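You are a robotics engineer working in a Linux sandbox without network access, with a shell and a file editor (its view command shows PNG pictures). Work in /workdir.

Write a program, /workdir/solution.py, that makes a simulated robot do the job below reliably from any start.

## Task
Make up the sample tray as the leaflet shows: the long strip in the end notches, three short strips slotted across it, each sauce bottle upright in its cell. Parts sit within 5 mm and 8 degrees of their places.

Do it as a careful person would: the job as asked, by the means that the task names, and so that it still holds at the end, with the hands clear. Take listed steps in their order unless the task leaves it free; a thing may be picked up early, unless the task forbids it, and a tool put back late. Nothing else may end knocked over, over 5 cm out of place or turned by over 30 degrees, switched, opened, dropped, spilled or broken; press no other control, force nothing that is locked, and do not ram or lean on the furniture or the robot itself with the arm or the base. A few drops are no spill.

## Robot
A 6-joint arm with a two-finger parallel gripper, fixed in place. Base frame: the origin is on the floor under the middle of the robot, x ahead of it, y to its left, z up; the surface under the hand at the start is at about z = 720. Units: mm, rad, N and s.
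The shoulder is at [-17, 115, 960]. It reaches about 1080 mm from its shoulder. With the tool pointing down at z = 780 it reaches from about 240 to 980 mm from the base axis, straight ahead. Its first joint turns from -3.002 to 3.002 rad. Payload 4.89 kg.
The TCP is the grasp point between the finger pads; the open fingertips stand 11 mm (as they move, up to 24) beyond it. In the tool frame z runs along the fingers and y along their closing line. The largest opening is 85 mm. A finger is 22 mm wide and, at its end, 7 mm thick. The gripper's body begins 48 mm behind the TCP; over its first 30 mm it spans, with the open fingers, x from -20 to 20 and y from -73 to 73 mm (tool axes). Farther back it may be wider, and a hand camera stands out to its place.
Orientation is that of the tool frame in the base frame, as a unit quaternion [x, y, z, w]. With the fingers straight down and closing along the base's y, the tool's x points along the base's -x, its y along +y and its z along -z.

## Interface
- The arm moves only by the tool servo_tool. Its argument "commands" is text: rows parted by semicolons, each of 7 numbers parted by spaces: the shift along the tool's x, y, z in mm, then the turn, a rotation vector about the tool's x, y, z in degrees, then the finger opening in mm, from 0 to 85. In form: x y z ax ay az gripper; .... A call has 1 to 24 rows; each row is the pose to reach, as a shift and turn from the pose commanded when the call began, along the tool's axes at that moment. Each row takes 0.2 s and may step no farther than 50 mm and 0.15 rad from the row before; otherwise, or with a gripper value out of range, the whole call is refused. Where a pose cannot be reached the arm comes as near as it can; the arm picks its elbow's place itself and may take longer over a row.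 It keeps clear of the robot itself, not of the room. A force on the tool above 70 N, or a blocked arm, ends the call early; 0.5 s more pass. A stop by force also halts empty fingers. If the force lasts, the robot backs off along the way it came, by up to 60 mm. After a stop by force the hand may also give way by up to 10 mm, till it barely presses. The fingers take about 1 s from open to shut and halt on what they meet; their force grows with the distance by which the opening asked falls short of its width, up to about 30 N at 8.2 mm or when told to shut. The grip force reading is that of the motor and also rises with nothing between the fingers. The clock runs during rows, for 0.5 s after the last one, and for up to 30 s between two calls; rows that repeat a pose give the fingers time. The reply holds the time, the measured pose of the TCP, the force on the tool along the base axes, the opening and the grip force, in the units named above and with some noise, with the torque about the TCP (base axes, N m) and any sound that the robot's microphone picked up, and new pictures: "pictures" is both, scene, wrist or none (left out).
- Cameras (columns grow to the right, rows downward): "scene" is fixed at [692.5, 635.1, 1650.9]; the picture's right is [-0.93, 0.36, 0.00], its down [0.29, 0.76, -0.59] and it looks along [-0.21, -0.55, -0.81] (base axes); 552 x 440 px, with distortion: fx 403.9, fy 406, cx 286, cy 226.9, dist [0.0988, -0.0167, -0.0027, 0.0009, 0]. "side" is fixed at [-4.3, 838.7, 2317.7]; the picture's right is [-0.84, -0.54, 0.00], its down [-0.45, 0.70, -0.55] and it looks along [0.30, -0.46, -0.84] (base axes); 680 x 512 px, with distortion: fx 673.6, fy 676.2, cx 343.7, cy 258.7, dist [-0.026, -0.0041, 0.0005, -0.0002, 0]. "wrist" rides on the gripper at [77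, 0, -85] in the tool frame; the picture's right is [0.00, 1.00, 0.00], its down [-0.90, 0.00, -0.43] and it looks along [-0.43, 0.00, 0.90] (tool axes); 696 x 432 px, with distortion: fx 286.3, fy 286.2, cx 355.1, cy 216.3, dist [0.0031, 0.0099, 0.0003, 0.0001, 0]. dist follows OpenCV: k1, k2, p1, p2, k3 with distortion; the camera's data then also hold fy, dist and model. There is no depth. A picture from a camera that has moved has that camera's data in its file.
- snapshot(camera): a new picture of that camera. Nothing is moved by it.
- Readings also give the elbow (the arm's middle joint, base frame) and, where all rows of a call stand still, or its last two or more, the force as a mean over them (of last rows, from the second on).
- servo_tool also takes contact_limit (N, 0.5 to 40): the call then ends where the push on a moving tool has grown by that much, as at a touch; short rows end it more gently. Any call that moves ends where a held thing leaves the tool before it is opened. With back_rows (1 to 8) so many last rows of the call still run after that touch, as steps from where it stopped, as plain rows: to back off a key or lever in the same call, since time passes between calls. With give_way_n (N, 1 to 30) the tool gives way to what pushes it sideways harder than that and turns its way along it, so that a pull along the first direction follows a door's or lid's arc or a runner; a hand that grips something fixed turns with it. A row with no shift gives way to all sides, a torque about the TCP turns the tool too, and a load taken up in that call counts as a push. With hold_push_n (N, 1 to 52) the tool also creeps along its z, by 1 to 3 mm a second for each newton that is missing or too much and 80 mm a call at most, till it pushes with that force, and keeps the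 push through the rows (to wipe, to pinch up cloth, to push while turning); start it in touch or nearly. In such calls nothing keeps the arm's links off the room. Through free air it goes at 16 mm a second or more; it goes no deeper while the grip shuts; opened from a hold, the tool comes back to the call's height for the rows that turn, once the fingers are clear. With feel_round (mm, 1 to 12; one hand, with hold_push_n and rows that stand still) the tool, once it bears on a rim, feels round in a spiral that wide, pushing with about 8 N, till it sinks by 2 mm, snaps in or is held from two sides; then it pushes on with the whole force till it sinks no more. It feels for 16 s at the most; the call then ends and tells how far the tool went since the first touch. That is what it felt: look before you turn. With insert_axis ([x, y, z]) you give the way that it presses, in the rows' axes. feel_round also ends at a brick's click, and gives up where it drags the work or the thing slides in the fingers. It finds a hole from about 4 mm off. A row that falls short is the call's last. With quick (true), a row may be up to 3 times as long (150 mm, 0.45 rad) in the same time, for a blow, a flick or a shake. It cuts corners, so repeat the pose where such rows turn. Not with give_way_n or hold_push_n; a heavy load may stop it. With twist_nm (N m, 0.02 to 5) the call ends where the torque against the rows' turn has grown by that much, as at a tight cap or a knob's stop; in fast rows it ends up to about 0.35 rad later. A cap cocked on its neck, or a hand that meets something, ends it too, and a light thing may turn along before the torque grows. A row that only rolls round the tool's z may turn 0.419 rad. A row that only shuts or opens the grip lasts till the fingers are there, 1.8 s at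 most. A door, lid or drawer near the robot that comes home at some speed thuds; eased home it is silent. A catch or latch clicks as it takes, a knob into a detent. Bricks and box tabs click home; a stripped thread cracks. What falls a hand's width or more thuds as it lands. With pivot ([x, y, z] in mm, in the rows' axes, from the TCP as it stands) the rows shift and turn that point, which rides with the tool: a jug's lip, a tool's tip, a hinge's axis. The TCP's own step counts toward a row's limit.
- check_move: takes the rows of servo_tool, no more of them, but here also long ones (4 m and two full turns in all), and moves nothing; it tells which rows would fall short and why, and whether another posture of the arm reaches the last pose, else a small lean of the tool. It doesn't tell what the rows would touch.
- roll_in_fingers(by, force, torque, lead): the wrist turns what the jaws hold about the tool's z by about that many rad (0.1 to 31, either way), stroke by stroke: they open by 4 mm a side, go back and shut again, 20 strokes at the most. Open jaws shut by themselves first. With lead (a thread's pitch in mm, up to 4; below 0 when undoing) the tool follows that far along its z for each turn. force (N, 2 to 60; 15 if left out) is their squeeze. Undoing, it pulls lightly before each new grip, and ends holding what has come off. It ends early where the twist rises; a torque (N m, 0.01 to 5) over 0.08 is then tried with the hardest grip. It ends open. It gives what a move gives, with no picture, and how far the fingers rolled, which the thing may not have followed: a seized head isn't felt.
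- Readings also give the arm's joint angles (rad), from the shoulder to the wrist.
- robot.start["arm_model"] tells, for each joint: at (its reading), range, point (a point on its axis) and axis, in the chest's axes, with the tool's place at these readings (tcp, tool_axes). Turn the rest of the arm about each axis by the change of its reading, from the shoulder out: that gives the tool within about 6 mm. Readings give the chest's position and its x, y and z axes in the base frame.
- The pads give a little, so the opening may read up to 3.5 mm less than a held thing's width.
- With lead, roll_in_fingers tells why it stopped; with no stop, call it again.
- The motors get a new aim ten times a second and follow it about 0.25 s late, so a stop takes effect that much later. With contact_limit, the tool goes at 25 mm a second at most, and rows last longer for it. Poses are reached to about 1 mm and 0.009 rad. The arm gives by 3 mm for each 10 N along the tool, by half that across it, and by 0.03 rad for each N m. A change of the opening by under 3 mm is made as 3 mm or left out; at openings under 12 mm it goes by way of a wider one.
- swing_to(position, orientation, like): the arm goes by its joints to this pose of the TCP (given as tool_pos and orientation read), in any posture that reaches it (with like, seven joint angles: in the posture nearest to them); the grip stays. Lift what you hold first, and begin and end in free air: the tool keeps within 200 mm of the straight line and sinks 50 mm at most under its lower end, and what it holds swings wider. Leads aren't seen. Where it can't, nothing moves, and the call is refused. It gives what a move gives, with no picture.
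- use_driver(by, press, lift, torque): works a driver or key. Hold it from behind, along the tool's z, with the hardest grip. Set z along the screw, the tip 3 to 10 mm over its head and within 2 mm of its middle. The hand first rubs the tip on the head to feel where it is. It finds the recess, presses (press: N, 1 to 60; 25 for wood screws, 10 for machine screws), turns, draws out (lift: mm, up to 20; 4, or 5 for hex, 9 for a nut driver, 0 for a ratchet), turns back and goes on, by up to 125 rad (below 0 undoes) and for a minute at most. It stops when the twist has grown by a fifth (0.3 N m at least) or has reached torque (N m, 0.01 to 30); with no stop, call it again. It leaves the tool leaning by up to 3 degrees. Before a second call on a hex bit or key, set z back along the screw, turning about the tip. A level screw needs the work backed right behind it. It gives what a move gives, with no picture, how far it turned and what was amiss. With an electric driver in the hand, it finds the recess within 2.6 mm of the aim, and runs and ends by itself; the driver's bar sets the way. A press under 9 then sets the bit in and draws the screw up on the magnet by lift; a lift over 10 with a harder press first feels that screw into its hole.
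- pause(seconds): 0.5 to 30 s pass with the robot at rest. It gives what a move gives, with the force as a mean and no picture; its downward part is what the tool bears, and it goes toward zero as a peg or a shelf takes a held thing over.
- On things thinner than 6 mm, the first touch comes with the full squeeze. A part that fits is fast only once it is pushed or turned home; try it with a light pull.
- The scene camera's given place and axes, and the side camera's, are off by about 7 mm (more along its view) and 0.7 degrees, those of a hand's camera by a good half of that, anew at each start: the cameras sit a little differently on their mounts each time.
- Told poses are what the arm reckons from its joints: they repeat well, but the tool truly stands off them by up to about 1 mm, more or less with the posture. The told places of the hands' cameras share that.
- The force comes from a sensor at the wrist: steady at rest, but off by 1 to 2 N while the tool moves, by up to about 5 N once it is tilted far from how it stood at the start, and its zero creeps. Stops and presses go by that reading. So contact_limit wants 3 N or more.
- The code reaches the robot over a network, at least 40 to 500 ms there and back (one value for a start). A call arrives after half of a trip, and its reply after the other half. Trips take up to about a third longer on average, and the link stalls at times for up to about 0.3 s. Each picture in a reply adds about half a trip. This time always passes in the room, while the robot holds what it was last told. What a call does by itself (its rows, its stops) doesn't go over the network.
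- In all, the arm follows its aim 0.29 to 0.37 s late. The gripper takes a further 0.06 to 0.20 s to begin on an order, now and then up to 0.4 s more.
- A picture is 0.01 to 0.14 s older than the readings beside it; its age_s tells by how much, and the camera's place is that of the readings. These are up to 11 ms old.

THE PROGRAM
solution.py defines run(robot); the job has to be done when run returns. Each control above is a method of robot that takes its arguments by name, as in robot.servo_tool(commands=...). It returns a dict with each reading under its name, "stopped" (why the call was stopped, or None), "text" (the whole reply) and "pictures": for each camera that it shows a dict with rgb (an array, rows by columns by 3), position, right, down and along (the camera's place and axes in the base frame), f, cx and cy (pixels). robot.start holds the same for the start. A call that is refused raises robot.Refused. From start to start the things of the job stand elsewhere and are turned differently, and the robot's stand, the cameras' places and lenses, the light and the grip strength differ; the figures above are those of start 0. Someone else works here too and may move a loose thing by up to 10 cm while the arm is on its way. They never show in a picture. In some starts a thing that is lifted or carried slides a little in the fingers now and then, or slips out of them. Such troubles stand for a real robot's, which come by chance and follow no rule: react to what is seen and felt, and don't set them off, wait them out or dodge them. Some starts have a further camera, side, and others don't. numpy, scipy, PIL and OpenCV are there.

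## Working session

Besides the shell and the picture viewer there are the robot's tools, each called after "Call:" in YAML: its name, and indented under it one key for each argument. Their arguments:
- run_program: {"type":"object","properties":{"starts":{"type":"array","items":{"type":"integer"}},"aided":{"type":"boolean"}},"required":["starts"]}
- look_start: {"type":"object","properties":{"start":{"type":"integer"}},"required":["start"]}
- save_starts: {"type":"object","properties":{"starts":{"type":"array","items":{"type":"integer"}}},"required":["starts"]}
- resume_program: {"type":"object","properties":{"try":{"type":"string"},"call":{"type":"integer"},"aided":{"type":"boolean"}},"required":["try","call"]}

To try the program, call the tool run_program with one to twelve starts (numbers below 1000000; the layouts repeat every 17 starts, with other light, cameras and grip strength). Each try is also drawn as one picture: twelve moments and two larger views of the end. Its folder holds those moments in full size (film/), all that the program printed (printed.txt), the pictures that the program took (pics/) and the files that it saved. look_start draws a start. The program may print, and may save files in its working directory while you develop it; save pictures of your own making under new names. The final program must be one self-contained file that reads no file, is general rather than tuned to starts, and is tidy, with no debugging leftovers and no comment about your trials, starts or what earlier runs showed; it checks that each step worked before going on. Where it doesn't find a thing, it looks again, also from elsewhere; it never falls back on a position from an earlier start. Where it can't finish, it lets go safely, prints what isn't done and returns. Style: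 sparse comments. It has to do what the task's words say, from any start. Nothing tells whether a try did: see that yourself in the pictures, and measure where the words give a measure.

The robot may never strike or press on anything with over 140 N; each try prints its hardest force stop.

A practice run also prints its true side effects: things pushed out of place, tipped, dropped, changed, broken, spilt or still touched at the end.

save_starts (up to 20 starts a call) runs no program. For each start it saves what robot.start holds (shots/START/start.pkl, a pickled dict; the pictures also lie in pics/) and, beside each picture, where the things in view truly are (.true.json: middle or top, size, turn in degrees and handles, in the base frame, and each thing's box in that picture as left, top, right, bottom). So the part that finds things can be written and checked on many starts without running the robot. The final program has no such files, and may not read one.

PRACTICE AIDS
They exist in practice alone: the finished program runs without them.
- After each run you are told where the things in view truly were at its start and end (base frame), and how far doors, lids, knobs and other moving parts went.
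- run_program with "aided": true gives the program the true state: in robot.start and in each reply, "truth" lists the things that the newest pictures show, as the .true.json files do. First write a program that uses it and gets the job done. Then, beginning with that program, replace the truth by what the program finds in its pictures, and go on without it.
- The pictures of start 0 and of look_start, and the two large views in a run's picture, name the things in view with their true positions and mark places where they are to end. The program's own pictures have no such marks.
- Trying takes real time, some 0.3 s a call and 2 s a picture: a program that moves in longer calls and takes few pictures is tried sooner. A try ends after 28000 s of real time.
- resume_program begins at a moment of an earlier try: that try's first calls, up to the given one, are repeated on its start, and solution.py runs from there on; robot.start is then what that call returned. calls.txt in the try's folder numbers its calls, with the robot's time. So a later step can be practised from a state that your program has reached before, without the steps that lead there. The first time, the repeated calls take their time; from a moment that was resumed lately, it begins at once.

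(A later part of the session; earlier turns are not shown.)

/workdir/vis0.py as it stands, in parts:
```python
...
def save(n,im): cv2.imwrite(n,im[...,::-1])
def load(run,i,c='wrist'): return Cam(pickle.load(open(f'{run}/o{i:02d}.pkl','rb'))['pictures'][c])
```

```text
truly, at the start (base frame, mm): long divider strip middle [715.0, 367.0, 763.0], turned 0.0 degrees; short divider strip middle [685.0, 417.0, 763.0], turned 0.0 degrees; short divider strip middle [685.0, 467.0, 763.0], turned 0.0 degrees; short divider strip middle [685.0, 517.0, 763.0], turned 0.0 degrees; red sauce bottle middle [790.0, -58.0, 794.0], turned -90.0 degrees; yellow sauce bottle middle [614.0, -125.0, 794.0], turned -173.0 degrees; green sauce bottle middle [607.0, -252.0, 794.0], turned 151.0 degrees; white sauce bottle middle [614.0, -61.0, 794.0], turned 18.0 degrees; red sauce bottle middle [683.0, -239.0, 794.0], turned 77.0 degrees; yellow sauce bottle middle [790.0, -138.0, 794.0], turned -90.0 degrees; green sauce bottle middle [705.0, -138.0, 794.0], turned -90.0 degrees; white sauce bottle middle [631.0, 67.0, 794.0], turned 9.0 degrees; bottle work board middle [725.0, 132.0, 733.0], turned -90.0 degrees; white sample tray middle [750.0, 132.0, 753.0], turned -90.0 degrees
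truly, at the end (base frame, mm): long divider strip middle [750.0, 132.0, 765.0], turned 90.0 degrees; short divider strip middle [751.0, 85.0, 765.0], turned 0.0 degrees; short divider strip middle [750.0, 133.0, 765.0], turned 0.0 degrees; short divider strip middle [697.0, 429.0, 747.0], turned 0.0 degrees; red sauce bottle middle [772.0, 204.0, 798.0], turned -91.0 degrees; yellow sauce bottle middle [727.0, 108.0, 798.0], turned -178.0 degrees; green sauce bottle middle [774.0, 109.0, 798.0], turned 151.0 degrees; white sauce bottle middle [773.0, 61.0, 798.0], turned 22.0 degrees; red sauce bottle middle [728.0, 62.0, 798.0], turned 80.0 degrees; yellow sauce bottle middle [790.0, -138.0, 794.0], turned -90.0 degrees; green sauce bottle middle [725.0, 157.0, 798.0], turned -91.0 degrees; white sauce bottle middle [727.0, 197.0, 798.0], turned 9.0 degrees; white sample tray middle [751.0, 132.0, 753.0], turned -89.0 degrees; bottle work board middle [725.0, 132.0, 733.0], turned -90.0 degrees; rubber ball middle [810.0, -218.0, 754.0], turned -90.0 degrees; sample tray leaflet middle [1076.0, 198.0, 853.0], turned -108.0 degrees
MOVE t 29.7 long divider strip [715. 367. 898.] [750. 132. 765.] 0 tcp [749.7 131.8 899.7] [705.5 417.2 900.6]
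SLIP t 39.9 short [19.7  0.1 32.8] [18.8  0.  35.8] 0.0 3 [751.0, 86.0, 864.0] gap 2.9 [769.9  85.9 899.8]
MOVE t 52.8 long divider strip [715. 367. 763.] [751. 132. 765.] 1 tcp [770.1  85.8 900.1] [705.7 466.9 899.7]
MOVE t 52.8 short divider strip [685. 417. 763.] [752.  85. 765.] 0 tcp [770.1  85.8 900.1] [705.7 466.9 899.7]
MOVE t 74.5 short divider strip [685. 468. 867.] [750. 133. 765.] 0 tcp [769.4 132.5 899.9] [703.7 517.7 899.1]
MOVE t 83.2 short divider strip [685. 417. 867.] [751.  85. 765.] 0 tcp [705.  517.4 899. ] [738.1 344.6 899.2]
MOVE t 83.2 short divider strip [685. 467. 763.] [750. 133. 765.] 0 tcp [705.  517.4 899. ] [738.1 344.6 899.2]
MOVE t 83.2 short divider strip [685. 517. 763.] [697. 429. 747.] 90 tcp [705.  517.4 899. ] [738.1 344.6 899.2]
stopped in row 5: the held thing left the tool; the commanded pose is now the measured one None
SLIP t 83.2 short [20.4  0.3 31.9] [ 41.7  84.1 152.2] 0.0 90 [697.0, 429.0, 747.0] gap 0.0 [738.1 344.6 899.2]
MOVE t 85.1 short divider strip [685. 517. 763.] [697. 429. 747.] 90 tcp [738.1 344.6 899.2] [770.4 178.2 861.8]
MOVE t 117.4 red sauce bottle [773. 201. 940.] [772. 204. 798.] 0 tcp [773.7 202.3 843.1] [773.5 202.3 984.8]
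stopped in row 5: the held thing left the tool; the commanded pose is now the measured one None
SLIP t 126.7 yellow [ 0.2  0.5 45.5] [1.000e-01 3.000e-01 1.657e+02] -178.0 0 [615.0, -125.0, 794.0] gap 0.0 [ 614.5 -125.1  959.7]
LOST yellow
MOVE t 158.1 green sauce bottle [ 607. -252.  794.] [774. 109. 798.] 0 tcp [772.9 107.6 984.4] [612.9 -62.  984.3]
MOVE t 179.9 white sauce bottle [613. -61. 940.] [773.  61. 798.] 0 tcp [773.2  61.6 985.5] [630.8  67.4 985.2]
MOVE t 226.3 green sauce bottle [ 704. -137.  940.] [725. 156. 798.] 0 tcp [725.3 155.5 984.9] [ 613.3 -125.   985.3]
MOVE t 250.1 yellow sauce bottle [ 614. -125.  940.] [727. 108. 798.] 0 tcp [ 681.  -238.9  984.8] [ 681.  -239.1  899.3]

start 35: the program ran to its end; ended at 242 s after 124 calls; force stops 0; side effects: none; picture: runs/006_start35/film.png
truly, at the start (base frame, mm): long divider strip middle [615.0, 417.0, 763.0], turned 0.0 degrees; short divider strip middle [585.0, 467.0, 763.0], turned 0.0 degrees; short divider strip middle [585.0, 517.0, 763.0], turned 0.0 degrees; short divider strip middle [585.0, 567.0, 763.0], turned 0.0 degrees; red sauce bottle middle [563.0, 76.0, 794.0], turned 105.0 degrees; yellow sauce bottle middle [501.0, -109.0, 794.0], turned -95.0 degrees; green sauce bottle middle [548.0, -201.0, 794.0], turned 146.0 degrees; white sauce bottle middle [703.0, -19.0, 794.0], turned 24.0 degrees; red sauce bottle middle [637.0, -235.0, 794.0], turned 37.0 degrees; yellow sauce bottle middle [690.0, -88.0, 794.0], turned -90.0 degrees; green sauce bottle middle [620.0, -94.0, 794.0], turned -84.0 degrees; white sauce bottle middle [679.0, 51.0, 794.0], turned 176.0 degrees; rubber ball middle [710.0, -168.0, 754.0], turned -90.0 degrees
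truly, at the end (base frame, mm): long divider strip middle [650.0, 183.0, 765.0], turned 90.0 degrees; short divider strip middle [650.0, 135.0, 765.0], turned 0.0 degrees; short divider strip middle [650.0, 182.0, 765.0], turned 0.0 degrees; short divider strip middle [650.0, 230.0, 765.0], turned -2.0 degrees; red sauce bottle middle [672.0, 254.0, 798.0], turned 104.0 degrees; yellow sauce bottle middle [672.0, 207.0, 798.0], turned -93.0 degrees; green sauce bottle middle [674.0, 159.0, 798.0], turned 146.0 degrees; white sauce bottle middle [672.0, 112.0, 798.0], turned 22.0 degrees; red sauce bottle middle [628.0, 110.0, 798.0], turned 38.0 degrees; yellow sauce bottle middle [626.0, 160.0, 798.0], turned -90.0 degrees; green sauce bottle middle [626.0, 209.0, 798.0], turned -81.0 degrees; white sauce bottle middle [627.0, 253.0, 798.0], turned 176.0 degrees; white sample tray middle [650.0, 182.0, 753.0], turned -90.0 degrees; bottle work board middle [625.0, 182.0, 733.0], turned -90.0 degrees; sample tray leaflet middle [943.0, 89.0, 853.0], turned -76.0 degrees; rubber ball middle [710.0, -168.0, 754.0], turned -90.0 degrees
truly, parts that move: lid left corner tab turns from 85 (shut) to 0 (open) degrees: -0 at the start, -0 to -0 on the way, -0 at the end; lid left corner tab turns from 85 (shut) to 0 (open) degrees: -0 at the start, -0 to -0 on the way, -0 at the end; lid left corner tab turns from 85 (shut) to 0 (open) degrees: -0.1 at the start, -0.1 to -0.1 on the way, -0.1 at the end
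MOVE t 29.2 long divider strip [615. 417. 897.] [651. 182. 765.] 0 tcp [649.  182.  899.6] [605.  467.4 899.7]
MOVE t 48.9 short divider strip [585. 467. 866.] [649. 135. 765.] 0 tcp [669.8 134.9 900.2] [604.1 516.7 899.7]
MOVE t 50.9 long divider strip [615. 417. 763.] [650. 182. 765.] 0 tcp [604.1 516.7 899.7] [604.8 516.7 796.1]
MOVE t 50.9 short divider strip [585. 467. 763.] [649. 135. 765.] 0 tcp [604.1 516.7 899.7] [604.8 516.7 796.1]
MOVE t 68.4 short divider strip [584. 516. 867.] [650. 181. 765.] 0 tcp [669.4 182.2 899.8] [603.6 567.5 899.2]
MOVE t 106.5 red sauce bottle [673. 253. 940.] [672. 254. 798.] 0 tcp [673.5 253.1 842.9] [672.8 251.7 985.5]
MOVE t 130.8 yellow sauce bottle [ 502. -110.  940.] [672. 207. 798.] 0 tcp [ 547.6 -201.3  984.6] [ 547.6 -201.   899.7]
MOVE t 174.2 green sauce bottle [ 548. -201.  794.] [674. 159. 798.] 0 tcp [678.3  50.8 984.8] [626.4 252.5 985.6]
MOVE t 174.2 white sauce bottle [703. -19. 794.] [672. 112. 798.] 0 tcp [678.3  50.8 984.8] [626.4 252.5 985.6]
MOVE t 223.9 green sauce bottle [ 548. -201.  940.] [674. 159. 798.] 0 tcp [625.3 158.5 984.7] [ 635.  -235.8  983.9]
MOVE t 223.9 white sauce bottle [703. -19. 794.] [672. 112. 798.] 0 tcp [625.3 158.5 984.7] [ 635.  -235.8  983.9]
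MOVE t 223.9 yellow sauce bottle [690. -88. 794.] [626. 160. 798.] 0 tcp [625.3 158.5 984.7] [ 635.  -235.8  983.9]
MOVE t 223.9 green sauce bottle [620. -94. 794.] [626. 209. 798.] 0 tcp [625.3 158.5 984.7] [ 635.  -235.8  983.9]
MOVE t 223.9 white sauce bottle [679.  51. 794.] [627. 253. 798.] 0 tcp [625.3 158.5 984.7] [ 635.  -235.8  983.9]
```

```bash
cd /workdir; ls; cat lib1.py; cat vis0.py; cat cal0.py; cat solution.py
```

```text
cal0.py
lib0.py
lib1.py
pics
runs
shots
solution.py
start0
summ.py
t1.py
t2.py
t3.py
vis0.py
x2.npy
import numpy as np, cv2, pickle
from scipy.spatial.transform import Rotation as Rot, Slerp
def Rz(a): return Rot.from_euler('z',a,degrees=True).as_matrix()
def Ry(a): return Rot.from_euler('y',a,degrees=True).as_matrix()
def Rx(a): return Rot.from_euler('x',a,degrees=True).as_matrix()
DOWN=np.diag([-1.,1,-1])
class Arm:
    def __init__(s,robot):
        s.r=robot; s.take(robot.start); s.grip=85; s.n=0; s.cp=s.p; s.cR=s.R
    def take(s,o):
        s.o=o; s.p=np.array(o['tool_pos'],float); s.R=Rot.from_quat(o['orientation']).as_matrix(); return o
    def log(s,tag):
        o=s.o
        print(tag,s.cp.round(1),'err',(s.p-s.cp).round(1),np.degrees(Rot.from_matrix(s.R@s.cR.T).as_rotvec()).round(2),'F',o['force'],o['torque'],'gap',o['finger_gap'],o['grip_force'],'t',o['t'],o['stopped'] or '', 'pic %d'%s.n if o.get('pictures') else '')
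        if o.get('pictures'):
            pickle.dump(o,open('o%02d.pkl'%s.n,'wb')); s.n+=1
    def go(s,p=None,R=None,grip=None,step=45,pictures=None,hold=0,**kw):
        p=s.cp if p is None else np.array(p,float); R=s.cR if R is None else R
        if grip is not None: s.grip=grip
        while True:
            d=s.cR.T@(p-s.cp); w=Rot.from_matrix(s.cR.T@R).as_rotvec()
            n=max(1,int(np.ceil(max(np.linalg.norm(d)/step,np.linalg.norm(w)/0.14))))
            m=min(n,24-hold)
            rows=[np.r_[d*k/n,np.degrees(w)*k/n,s.grip] for k in list(range(1,m+1))+[m]*hold]
            a=dict(kw)
            if pictures and m==n: a['pictures']=pictures
            o=s.take(s.r.servo_tool(commands='; '.join(' '.join('%.3f'%v for v in r) for r in rows),**a))
            s.cp=s.cp+s.cR@d*m/n; s.cR=s.cR@Rot.from_rotvec(w*m/n).as_matrix()
            if m==n or o['stopped']: break
        s.log('go')
        if o['stopped']: s.cp=s.p; s.cR=s.R; print(o['text'])
        return o
import numpy as np, cv2, pickle
from scipy.spatial.transform import Rotation as Rot
class Cam:
    def __init__(s,p):
        s.rgb=p['rgb']; s.C=np.array(p['position'],float)
        M=np.array([p['right'],p['down'],p['along']],float); u,_,v=np.linalg.svd(M); s.M=u@v
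        s.f=p['f']; s.fy=p.get('fy',s.f); s.cx=p['cx']; s.cy=p['cy']; s.d=np.array(p.get('dist',[0]*5),float)
    def proj(s,P):
        q=(np.asarray(P,float)-s.C)@s.M.T; z=np.maximum(q[...,2],1e-3); x=q[...,0]/z; y=q[...,1]/z
        k1,k2,p1,p2,k3=s.d; r=np.minimum(x*x+y*y,3); g=1+r*(k1+r*(k2+r*k3))
        return np.stack([s.f*(x*g+2*p1*x*y+p2*(r+2*x*x))+s.cx, s.fy*(y*g+p1*(r+2*y*y)+2*p2*x*y)+s.cy],-1)
    def plane(s,o,u,v,ur,vr,res):
        a=np.arange(ur[0],ur[1],res); b=np.arange(vr[0],vr[1],res); A,B=np.meshgrid(a,b)
        P=np.array(o,float)+A[...,None]*np.array(u,float)+B[...,None]*np.array(v,float)
        m=s.proj(P).astype(np.float32)
        return cv2.remap(s.rgb,m[...,0],m[...,1],cv2.INTER_CUBIC)
def grid(im,ur,vr,res,step=10):
    im=im.copy()
    for a in range(int(np.ceil(ur[0]/step))*step,int(ur[1]),step):
        x=int(round((a-ur[0])/res)); im[::4,min(x,im.shape[1]-1)]=(0,255,255); cv2.putText(im,str(a),(x+2,12),0,0.4,(255,255,255),1)
    for b in range(int(np.ceil(vr[0]/step))*step,int(vr[1]),step):
        y=int(round((b-vr[0])/res)); im[min(y,im.shape[0]-1),::4]=(0,255,255); cv2.putText(im,str(b),(2,y-2),0,0.4,(255,255,255),1)
    return im
def save(n,im): cv2.imwrite(n,im[...,::-1])
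def load(run,i,c='wrist'): return Cam(pickle.load(open(f'{run}/o{i:02d}.pkl','rb'))['pictures'][c])
from vis0 import *
from scipy.optimize import least_squares
from scipy.ndimage import gaussian_filter1d
import copy,sys
def corr(c,x):
    d=copy.copy(c); d.C=c.C+c.M.T@x[:3]; d.M=Rot.from_rotvec(x[3:6]/100).as_matrix()@c.M; return d
def rim(t):
    P=[];T=[];N=[]
    for s in (-1,1):
        for a in np.arange(-88,89,8): P.append([s*48.5,a,0]);T.append([0,1,0]);N.append([s,0,0])
        for a in (-42,-35,-28,-21,-14,14,21,28,35,42): P.append([a,s*95.5,0]);T.append([1,0,0]);N.append([0,s,0])
    R=Rot.from_euler('z',t[3]/100).as_matrix()
    return np.array(P)@R.T+t[:3],np.array(T)@R.T,np.array(N)@R.T
def find(c,P,T,N,rng):
    p=c.proj(P); t=c.proj(P+T)-p; t/=np.linalg.norm(t,axis=1)[:,None]; n=np.c_[-t[:,1],t[:,0]]
    n*=np.sign(((c.proj(P+N)-p)*n).sum(1))[:,None]
    s=np.arange(-rng-3,rng+3.01,0.25); w=np.arange(-3,4)
    G=(p[:,None,None]+s[None,:,None,None]*n[:,None,None]+w[None,None,:,None]*t[:,None,None]).astype(np.float32)
    f=c.rgb.astype(np.float32); F=f[...,0]-f[...,2]
    v=cv2.remap(F,G[...,0].reshape(len(p),-1),G[...,1].reshape(len(p),-1),cv2.INTER_CUBIC).reshape(G.shape[:3]).mean(2)
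    g=gaussian_filter1d(v,4,axis=1,order=1)*4
    k=g[:,12:-12].argmax(1)+12; i=np.arange(len(p)); a,b,d=g[i,k-1],g[i,k],g[i,k+1]
    off=s[k]+0.25*0.5*(a-d)/np.minimum(a-2*b+d,-1e-6)
    ok=(b>6)&(p[:,0]>5)&(p[:,0]<690)&(p[:,1]>5)&(p[:,1]<426)&(((c.C-P)*N).sum(1)<0)
    return p+off[:,None]*n,n,ok
def calib(cs,t0,verbose=True):
    x=np.r_[np.zeros(6),t0,0]
    for rng in (14,6,3,2):
        P,T,N=rim(x[6:10]); obs=[find(corr(c,x),P,T,N,rng) for c in cs]
        def res(x,split=False):
            P,T,N=rim(x[6:10])
            r=[(((corr(c,x).proj(P)-q)*n).sum(1)+x[10])[ok] for c,(q,n,ok) in zip(cs,obs)]
            return r if split else np.concatenate(r+[x[:3]/20,x[3:6]/3])
        x=least_squares(res,x,loss='cauchy',f_scale=max(0.5,rng/6)).x
    print(x.round(2),[(len(r),np.median(abs(r)).round(2)) for r in res(x,True)])
    return x
if __name__=='__main__':
    r='runs/004_start2'
    cs=[load(r,i) for i in range(5)]
    x=calib(cs,[700,82,774,0])
    calib(cs[:3],[700,82,774,0])
    r='runs/003_start2'
    cs2=[load(r,i) for i in (3,4,10,9)]
    calib(cs2,[700,82,774,0])
    x=calib(cs+cs2,[700,82,774,0])
    np.save('x2.npy',x)
    Rn=np.array([[0,1,0],[-0.903,0,-0.4296],[-0.4296,0,0.903]]); u,_,v=np.linalg.svd(Rn); Rn=u@v
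    for i in range(12):
        d=pickle.load(open(f'runs/004_start2/o{i:02d}.pkl','rb')); c=Cam(d['pictures']['wrist']); R=c.M.T@Rn
        print(i,(R.T@(c.C-d['tool_pos'])).round(2),np.degrees(Rot.from_matrix(R.T@Rot.from_quat(d['orientation']).as_matrix()).as_rotvec()).round(2))
import numpy as np, cv2, pickle
from scipy.spatial.transform import Rotation as Rot, Slerp
def Rz(a): return Rot.from_euler('z',a,degrees=True).as_matrix()
def Ry(a): return Rot.from_euler('y',a,degrees=True).as_matrix()
def Rx(a): return Rot.from_euler('x',a,degrees=True).as_matrix()
DOWN=np.diag([-1.,1,-1])
class Arm:
    def __init__(s,robot):
        s.r=robot; s.take(robot.start); s.grip=85; s.n=0; s.cp=s.p; s.cR=s.R
    def take(s,o):
        s.o=o; s.p=np.array(o['tool_pos'],float); s.R=Rot.from_quat(o['orientation']).as_matrix(); return o
    def log(s,tag):
        o=s.o
        print(tag,s.cp.round(1),'err',(s.p-s.cp).round(1),np.degrees(Rot.from_matrix(s.R@s.cR.T).as_rotvec()).round(2),'F',o['force'],o['torque'],'gap',o['finger_gap'],o['grip_force'],'t',o['t'],o['stopped'] or '', 'pic %d'%s.n if o.get('pictures') else '')
        if o.get('pictures'):
            pickle.dump(o,open('o%02d.pkl'%s.n,'wb')); s.n+=1
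    def go(s,p=None,R=None,grip=None,step=45,pictures=None,hold=0,**kw):
        p=s.cp if p is None else np.array(p,float); R=s.cR if R is None else R
        if grip is not None: s.grip=grip
        while True:
            d=s.cR.T@(p-s.cp); w=Rot.from_matrix(s.cR.T@R).as_rotvec()
            n=max(1,int(np.ceil(max(np.linalg.norm(d)/step,np.linalg.norm(w)/0.14))))
            m=min(n,24-hold)
            rows=[np.r_[d*k/n,np.degrees(w)*k/n,s.grip] for k in list(range(1,m+1))+[m]*hold]
            a=dict(kw)
            if pictures and m==n: a['pictures']=pictures
            o=s.take(s.r.servo_tool(commands='; '.join(' '.join('%.3f'%v for v in r) for r in rows),**a))
            s.cp=s.cp+s.cR@d*m/n; s.cR=s.cR@Rot.from_rotvec(w*m/n).as_matrix()
            if m==n or o['stopped']: break
        s.log('go')
        if o['stopped']: s.cp=s.p; s.cR=s.R
        return o
def things(a,n): return [t for t in a.o['truth'] if n in t['name']]
def run(robot):
    a=Arm(robot); a.log=lambda tag: watch()
    st={'held':None,'last':{}}
    def watch():
        h=st['held']
        for k,t in enumerate(a.o['truth']):
            key=(k,t['name'],len(a.o['truth'])); c=np.array(t['centre']); l=st['last'].get(key)
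            if l is not None and np.linalg.norm(c-l)>8 and np.linalg.norm(c-a.p)>75 and np.linalg.norm(l-st['lp'])>75: print('MOVE t',a.o['t'],t['name'],l,c,t['tilt'],'tcp',st['lp'],a.p)
            st['last'][key]=c
        st['lp']=a.p
        if h:
            t=min(things(a,h[0]),key=lambda t:np.linalg.norm(np.array(t['centre'])-a.p)); d=a.R.T@(np.array(t['centre'])-a.p)
            if h[1] is None: h[1]=d
            if np.linalg.norm(d-h[1])>2.5 or t['tilt']>1:
                if a.o['stopped'] and 'changed by' not in a.o['stopped']: print(a.o['stopped'],a.o.get('sound'))
                if np.linalg.norm(d-h[1])>2.5: print('SLIP t',a.o['t'],h[0],h[1].round(1),d.round(1),t['yaw'],t['tilt'],t['centre'],'gap',a.o['finger_gap'],a.p)
                h[1]=d
                if np.linalg.norm(d)>75: st['held']=None
    def grab(n): a.go(grip=0); st['held']=[n,None]; watch()
    def drop(g): st['held']=None; a.go(grip=g)
    T=robot.start['truth']
    L=[t for t in T if 'long' in t['name']][0]; yaw=L['yaw']; B=Rz(yaw); L=np.array(L['centre']); 
    o=L+B@[35,-235,0]; o[2]=0
    W=lambda x,y,z:o+B@[x,y,z]
    D=B@DOWN
    a.go([a.p[0],a.p[1],1000]); a.go(W(-40,-100,1100),D,pictures='both');a.go(W(-35,235,900),D,grip=22); a.go(W(-35,235,830))
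    a.go(W(-35,235,796),step=10); grab('long'); a.go(W(-35,235,830),step=10); a.go(W(-35,235,930))
    s=90 if yaw>=0 else -90
    a.go(W(0,0,930),Rz(s)@D); a.go(W(0,0,845))
    a.go(W(0,0,796),step=4,contact_limit=5); drop(18); a.go(W(0,0,900))
    for k in range(3):
        y=285+50*k; Y=47*(k-1)
        a.go(W(-45,y,900),D,grip=20); a.go(W(-45,y,796),step=20); grab('short')
        a.go(W(-45,y,830),step=10); a.go(W(-45,y,900)); a.go(W(20,Y,900)); a.go(W(20,Y,862))
        a.go(W(20,Y,796),step=4,contact_limit=5); drop(16); a.go(W(20,Y,900))
    a.go(W(0,-250,1050),grip=60,pictures='both'); D=Rz(45)@D; st['last']={}
    for x,row in ((23.5,['red','yellow','green','white']),(-23.5,['white','green','yellow','red'])):
        for y,col in zip((70.5,23.5,-23.5,-70.5),row):
            c=[t for t in things(a,col+' sauce') if t['tilt']<5 and t['centre'][2]<796]
            if not c: continue
            t=c[0]; p=np.array(t['centre'])
            a.go([p[0],p[1],985],D,grip=50); a.go([p[0],p[1],900])
            q=np.array(min(things(a,col),key=lambda t:np.linalg.norm(np.array(t['centre'])-p))['centre'])
            if np.linalg.norm(q-p)>3: p=q; a.go([p[0],p[1],900])
            a.go(p+[0,0,45],step=20); grab(col); a.go([p[0],p[1],985],step=30)
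            a.go(W(x,y,985)); a.go(W(x,y,910))
            if a.o['finger_gap']<15: print('LOST',col); st['held']=None; robot.snapshot(camera='scene'); a.go(W(x,y,985)); continue
            a.go(W(x,y,840),step=4,contact_limit=5); drop(36); a.go(W(x,y,985))
```

```bash
cd /workdir; cat summ.py; ls shots/0 shots/0/pics; cat shots/0/pics/000_wrist.true.json | head -c 3000; ls runs; ls runs/005_start2 runs/004_start2
```

```text
import json,pickle,glob,sys
for s in map(int,sys.argv[1:]):
    d=pickle.load(open(f'shots/{s}/start.pkl','rb'))
    print('==',s,d['tool_pos'],d['orientation'],{c:(p['rgb'].shape,p['position'].round().tolist(),p['f'],p.get('model')) for c,p in d['pictures'].items()})
    seen=set()
    for f in glob.glob(f'shots/{s}/pics/*.true.json'):
        for t in json.load(open(f))['things']:
            k=(t['name'],tuple(t.get('centre',[])))
            if k in seen: continue
            seen.add(k)
            print('  ',{a:b for a,b in t.items() if a!='box'}.values().__repr__()[12:-1])
shots/0:
pics
start.pkl

shots/0/pics:
000_scene.json
000_scene.png
000_scene.true.json
000_side.json
000_side.png
000_side.true.json
000_wrist.json
000_wrist.png
000_wrist.true.json
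{"time_s": 0.0, "things": [{"name": "long divider strip", "centre": [565.0, 317.0, 763.0], "size": [199.0, 3.0, 58.0], "yaw": 0.0, "tilt": 0, "foot_top_z": [734.0, 792.0], "box": [304, 200, 320, 326]}, {"name": "short divider strip", "centre": [535.0, 367.0, 763.0], "size": [89.0, 3.0, 58.0], "yaw": 0.0, "tilt": 0, "foot_top_z": [734.0, 792.0], "box": [344, 211, 348, 282]}, {"name": "short divider strip", "centre": [535.0, 417.0, 763.0], "size": [89.0, 3.0, 58.0], "yaw": 0.0, "tilt": 0, "foot_top_z": [734.0, 792.0], "box": [377, 211, 384, 282]}, {"name": "short divider strip", "centre": [535.0, 467.0, 763.0], "size": [89.0, 3.0, 58.0], "yaw": 0.0, "tilt": 0, "foot_top_z": [734.0, 792.0], "box": [408, 211, 422, 282]}, {"name": "red sauce bottle", "centre": [446.0, 40.0, 794.0], "size": [41.0, 41.0, 124.0], "yaw": 114.0, "tilt": 0, "foot_top_z": [732.0, 856.0], "box": [19, 168, 129, 223]}, {"name": "yellow sauce bottle", "centre": [502.0, -177.0, 794.0], "size": [41.0, 41.0, 124.0], "yaw": -17.0, "tilt": 0, "foot_top_z": [732.0, 856.0]}, {"name": "green sauce bottle", "centre": [603.0, -425.0, 740.0], "size": [41.0, 41.0, 124.0], "yaw": -179.0, "tilt": 90, "foot_top_z": [716.0, 764.0]}, {"name": "white sauce bottle", "centre": [647.0, -102.0, 794.0], "size": [41.0, 41.0, 124.0], "yaw": -38.0, "tilt": 0, "foot_top_z": [732.0, 856.0], "box": [-5, 285, 86, 356]}, {"name": "red sauce bottle", "centre": [562.0, -422.0, 740.0], "size": [41.0, 41.0, 124.0], "yaw": -177.0, "tilt": 90, "foot_top_z": [711.0, 769.0]}, {"name": "yellow sauce bottle", "centre": [640.0, -188.0, 794.0], "size": [41.0, 41.0, 124.0], "yaw": -90.0, "tilt": 0, "foot_top_z": [732.0, 856.0], "box": [-4, 282, 31, 322]}, {"name": "green sauce bottle", "centre": [573.0, -196.0, 794.0], "size": [41.0, 41.0, 124.0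], "yaw": 32.0, "tilt": 0, "foot_top_z": [732.0, 856.0], "box": [-3, 253, 4, 271]}, {"name": "white sauce bottle", "centre": [450.0, 125.0, 794.0], "size": [41.0, 41.0, 124.0], "yaw": -85.0, "tilt": 0, "foot_top_z": [732.0, 856.0], "box": [108, 171, 190, 226]}]}002_start1
003_start2
004_start2
005_start1
005_start2
005_start3
005_start4
005_start5
005_start8
006_start18
006_start19
006_start20
006_start21
006_start22
006_start25
006_start27
006_start28
006_start33
006_start35
runs/004_start2:
calls.txt
film
film.png
o00.pkl
o01.pkl
o02.pkl
o03.pkl
o04.pkl
o05.pkl
o06.pkl
o07.pkl
o08.pkl
o09.pkl
o10.pkl
o11.pkl
o12.pkl
o13.pkl
o14.pkl
o15.pkl
o16.pkl
o17.pkl
o18.pkl
o19.pkl
o20.pkl
o21.pkl
o22.pkl
pics
printed.txt
solution.py

runs/005_start2:
calls.txt
film
film.png
o00.pkl
o01.pkl
o02.pkl
o03.pkl
o04.pkl
o05.pkl
o06.pkl
o07.pkl
o08.pkl
o09.pkl
o10.pkl
o11.pkl
o12.pkl
o13.pkl
o14.pkl
o15.pkl
o16.pkl
o17.pkl
o18.pkl
o19.pkl
o20.pkl
o21.pkl
o22.pkl
pics
printed.txt
solution.py
```

View /workdir/start0/pics/000_scene.png

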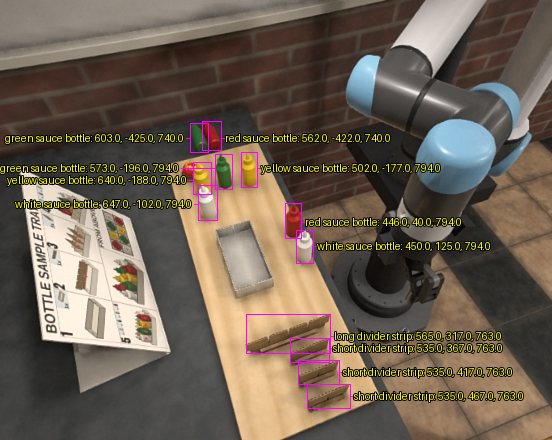

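```bash
cd /workdir; cat > m1.py <<'E'
from vis0 import *
ims=[]
for s in range(17):
    d=pickle.load(open(f'shots/{s}/start.pkl','rb'))
    ims.append(cv2.resize(d['pictures']['wrist']['rgb'],(464,288),interpolation=cv2.INTER_AREA))
    print(s,d['tool_pos'],d['orientation'],{c:(p['rgb'].shape[:2],p['position'].round().tolist(),round(p['f'])) for c,p in d['pictures'].items() if c!='wrist'})
ims+= [ims[0]*0]*3
save('pics/m.png',np.vstack([np.hstack(ims[i:i+4]) for i in range(0,20,4)]))
E
python m1.py
```

```text
0 [393.4, 382.3, 1043.9] [0.0, 1.0, 0.0, 0.0] {'scene': ((440, 552), [692.0, 635.0, 1651.0], 404), 'side': ((512, 680), [-4.0, 839.0, 2318.0], 674)}
1 [389.8, 325.5, 1071.5] [0.0, 1.0, 0.0, -0.001] {'scene': ((440, 552), [-362.0, 1307.0, 1734.0], 598), 'side': ((512, 680), [59.0, 798.0, 1378.0], 586)}
2 [456.9, 195.8, 1077.7] [0.001, 1.0, 0.0, 0.0] {'scene': ((440, 552), [787.0, 911.0, 1924.0], 566), 'side': ((512, 680), [369.0, -56.0, 1860.0], 528)}
3 [545.8, 128.0, 1001.7] [0.0, 1.0, 0.0, 0.001] {'scene': ((440, 552), [1.0, 1102.0, 1566.0], 598), 'side': ((512, 680), [357.0, 1604.0, 1762.0], 674)}
4 [497.0, 307.4, 1018.6] [0.0, 1.0, 0.0, 0.0] {'scene': ((440, 552), [518.0, 756.0, 1695.0], 353), 'side': ((512, 680), [89.0, -280.0, 1578.0], 644)}
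5 [417.1, 287.5, 1036.4] [0.0, 1.0, 0.001, -0.002] {'scene': ((440, 552), [342.0, 803.0, 1487.0], 474), 'side': ((512, 680), [388.0, -289.0, 1686.0], 455)}
6 [573.5, 211.1, 1027.9] [0.001, 1.0, 0.0, -0.002] {'scene': ((440, 552), [-259.0, 1154.0, 1760.0], 598), 'side': ((512, 680), [166.0, 662.0, 1387.0], 525)}
7 [548.5, 115.1, 998.8] [0.0, 1.0, 0.0, 0.0] {'scene': ((440, 552), [324.0, 768.0, 1453.0], 428), 'side': ((512, 680), [-407.0, 913.0, 1874.0], 674)}
8 [610.8, 60.0, 1063.2] [0.0, 1.0, 0.0, 0.0] {'scene': ((440, 552), [492.0, 858.0, 1502.0], 463), 'side': ((512, 680), [342.0, 1439.0, 1951.0], 674)}
9 [564.2, -203.7, 992.3] [0.0, 1.0, -0.001, 0.0] {'scene': ((440, 552), [330.0, 768.0, 1477.0], 462), 'side': ((512, 680), [-349.0, 1036.0, 1918.0], 674)}
10 [438.6, -239.8, 1014.4] [0.001, 1.0, 0.001, 0.0] {'scene': ((440, 552), [133.0, 338.0, 1705.0], 380), 'side': ((512, 680), [-233.0, 1083.0, 2009.0], 674)}
11 [549.8, 107.7, 1034.2] [0.0, 1.0, 0.0, 0.0] {'scene': ((440, 552), [-139.0, 904.0, 1737.0], 598), 'side': ((512, 680), [-645.0, 1417.0, 2277.0], 674)}
12 [407.6, 271.7, 1038.4] [0.0, 1.0, 0.0, -0.001] {'scene': ((440, 552), [-492.0, 628.0, 1481.0], 463), 'side': ((512, 680), [-788.0, 671.0, 2253.0], 674)}
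13 [475.8, 297.1, 1076.9] [0.0, 1.0, 0.0, 0.0] {'scene': ((440, 552), [860.0, 669.0, 1726.0], 437), 'side': ((512, 680), [209.0, -305.0, 1726.0], 615)}
14 [639.3, -65.3, 1043.4] [0.0, 1.0, 0.0, 0.0] {'scene': ((440, 552), [0.0, 618.0, 1385.0], 406), 'side': ((512, 680), [-501.0, 1034.0, 1755.0], 674)}
15 [550.9, 109.0, 1047.2] [0.0, 1.0, 0.0, 0.0] {'scene': ((440, 552), [1041.0, -104.0, 1678.0], 373), 'side': ((512, 680), [458.0, 190.0, 1678.0], 485)}
16 [560.3, 16.9, 1050.6] [0.0, 1.0, 0.0, 0.001] {'scene': ((440, 552), [692.0, 1177.0, 1731.0], 598), 'side': ((512, 680), [180.0, 1387.0, 1978.0], 674)}
```

View /workdir/pics/m.png

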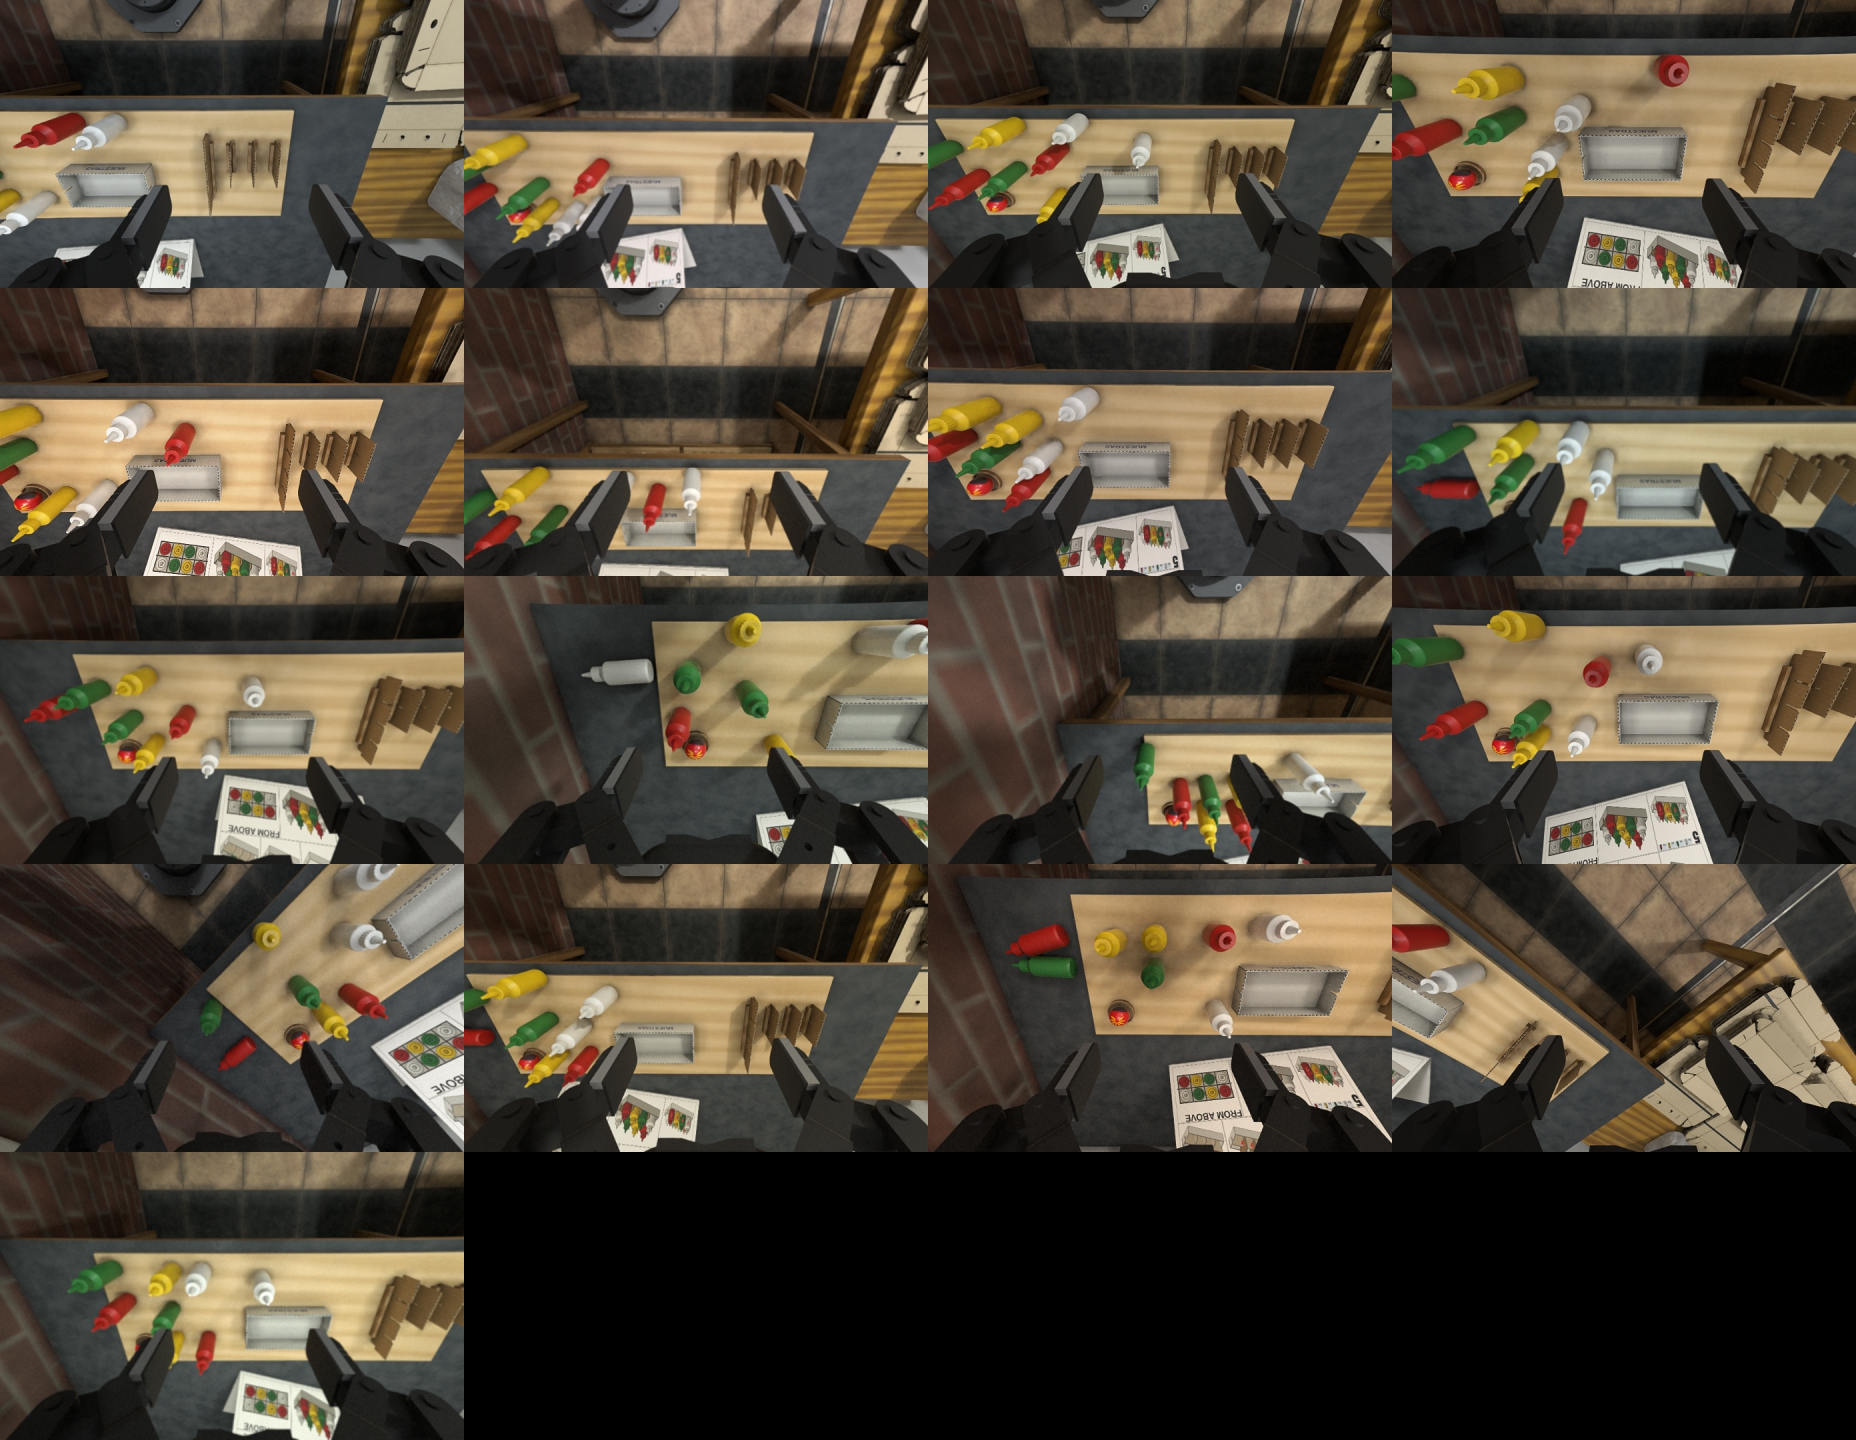

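```bash
cd /workdir; cat > m2.py <<'E'
from vis0 import *
import sys
r=sys.argv[1]; ids=list(map(int,sys.argv[2:]))
ims=[load(r,i).rgb for i in ids]
while len(ims)%3: ims.append(ims[0]*0)
save('pics/m.png',np.vstack([np.hstack(ims[i:i+3]) for i in range(0,len(ims),3)]))
E
python m2.py runs/005_start2 0 1 2 3 5 6 7 8 11 12 21 22; grep -v '@@' runs/005_start2/printed.txt | grep pic | cut -c1-60 | head -30
```

```text
go [665. 317. 830.] err [-0.3  0.4  0.1] [-0.11  0.   -0.11]
go [700.  82. 845.] err [0.1 0.1 0.1] [ 0.08 -0.08 -0.16] F 
go [720.  35. 862.] err [0.2 0.4 0.1] [-0.11 -0.    0.34] F 
go [720.  82. 862.] err [ 0.3 -0.1  0.5] [-0.11 -0.    0.34]
go [720. 129. 862.] err [ 0.8 -0.2  0.4] [ 0.11 -0.11 -0.23]
go [ 700. -168. 1050.] err [0.6 0.5 0.4] [ 0.11 -0.11 -0.  ]
go [597. -65. 900.] err [0.4 0.3 0.2] [0.11 0.11 0.34] F [-0
go [723.5 152.5 910. ] err [0.3 0.7 0.1] [0.11 0.11 0.34] F 
go [ 537. -156.  900.] err [-1.2  0.8  1.5] [-0.23  0.   -0.
go [723.5 105.5 910. ] err [-0.5 -0.4 -0.1] [-0.23  0.   -0.
go [ 595. -325.  900.] err [0.5 0.6 0.1] [ 0.11 -0.11 -0.11]
go [723.5  58.5 910. ] err [ 0.1  0.5 -0.1] [ 0.11 -0.11 -0.
go [528.  -6. 900.] err [-0.3 -0.3  0.7] [-0.11  0.23 -0.11]
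go [723.5  11.5 910. ] err [ 0.   0.  -0.1] [-0.11  0.11 -0.
go [578. 141. 900.] err [-0.6 -1.3  0.6] [-0.11  0.11  0.34]
go [676.5 152.5 910. ] err [-0.1 -0.7 -0.3] [-0.11  0.    0.
go [ 655. -188.  900.] err [-0.4  0.3 -1. ] [ 0.23  0.11 -0.
go [676.5 105.5 910. ] err [ 0.2 -0.7 -0.4] [ 0.23  0.11 -0.
go [741. -96. 900.] err [ 0.1 -0.2  0. ] [ 0.23  0.23 -0.11]
go [676.5  58.5 910. ] err [-0.4  0.   0. ] [ 0.23  0.11 -0.
go [ 677. -292.  900.] err [0.4 0.1 1.4] [-0.11 -0.34 -0.  ]
go [676.5  11.5 910. ] err [-0.3  0.1 -0.1] [-0.11 -0.34 -0.
go [ 700.   82. 1000.] err [ 0.6  0.4 -0.7] [ 0.11 -0.    0.
```

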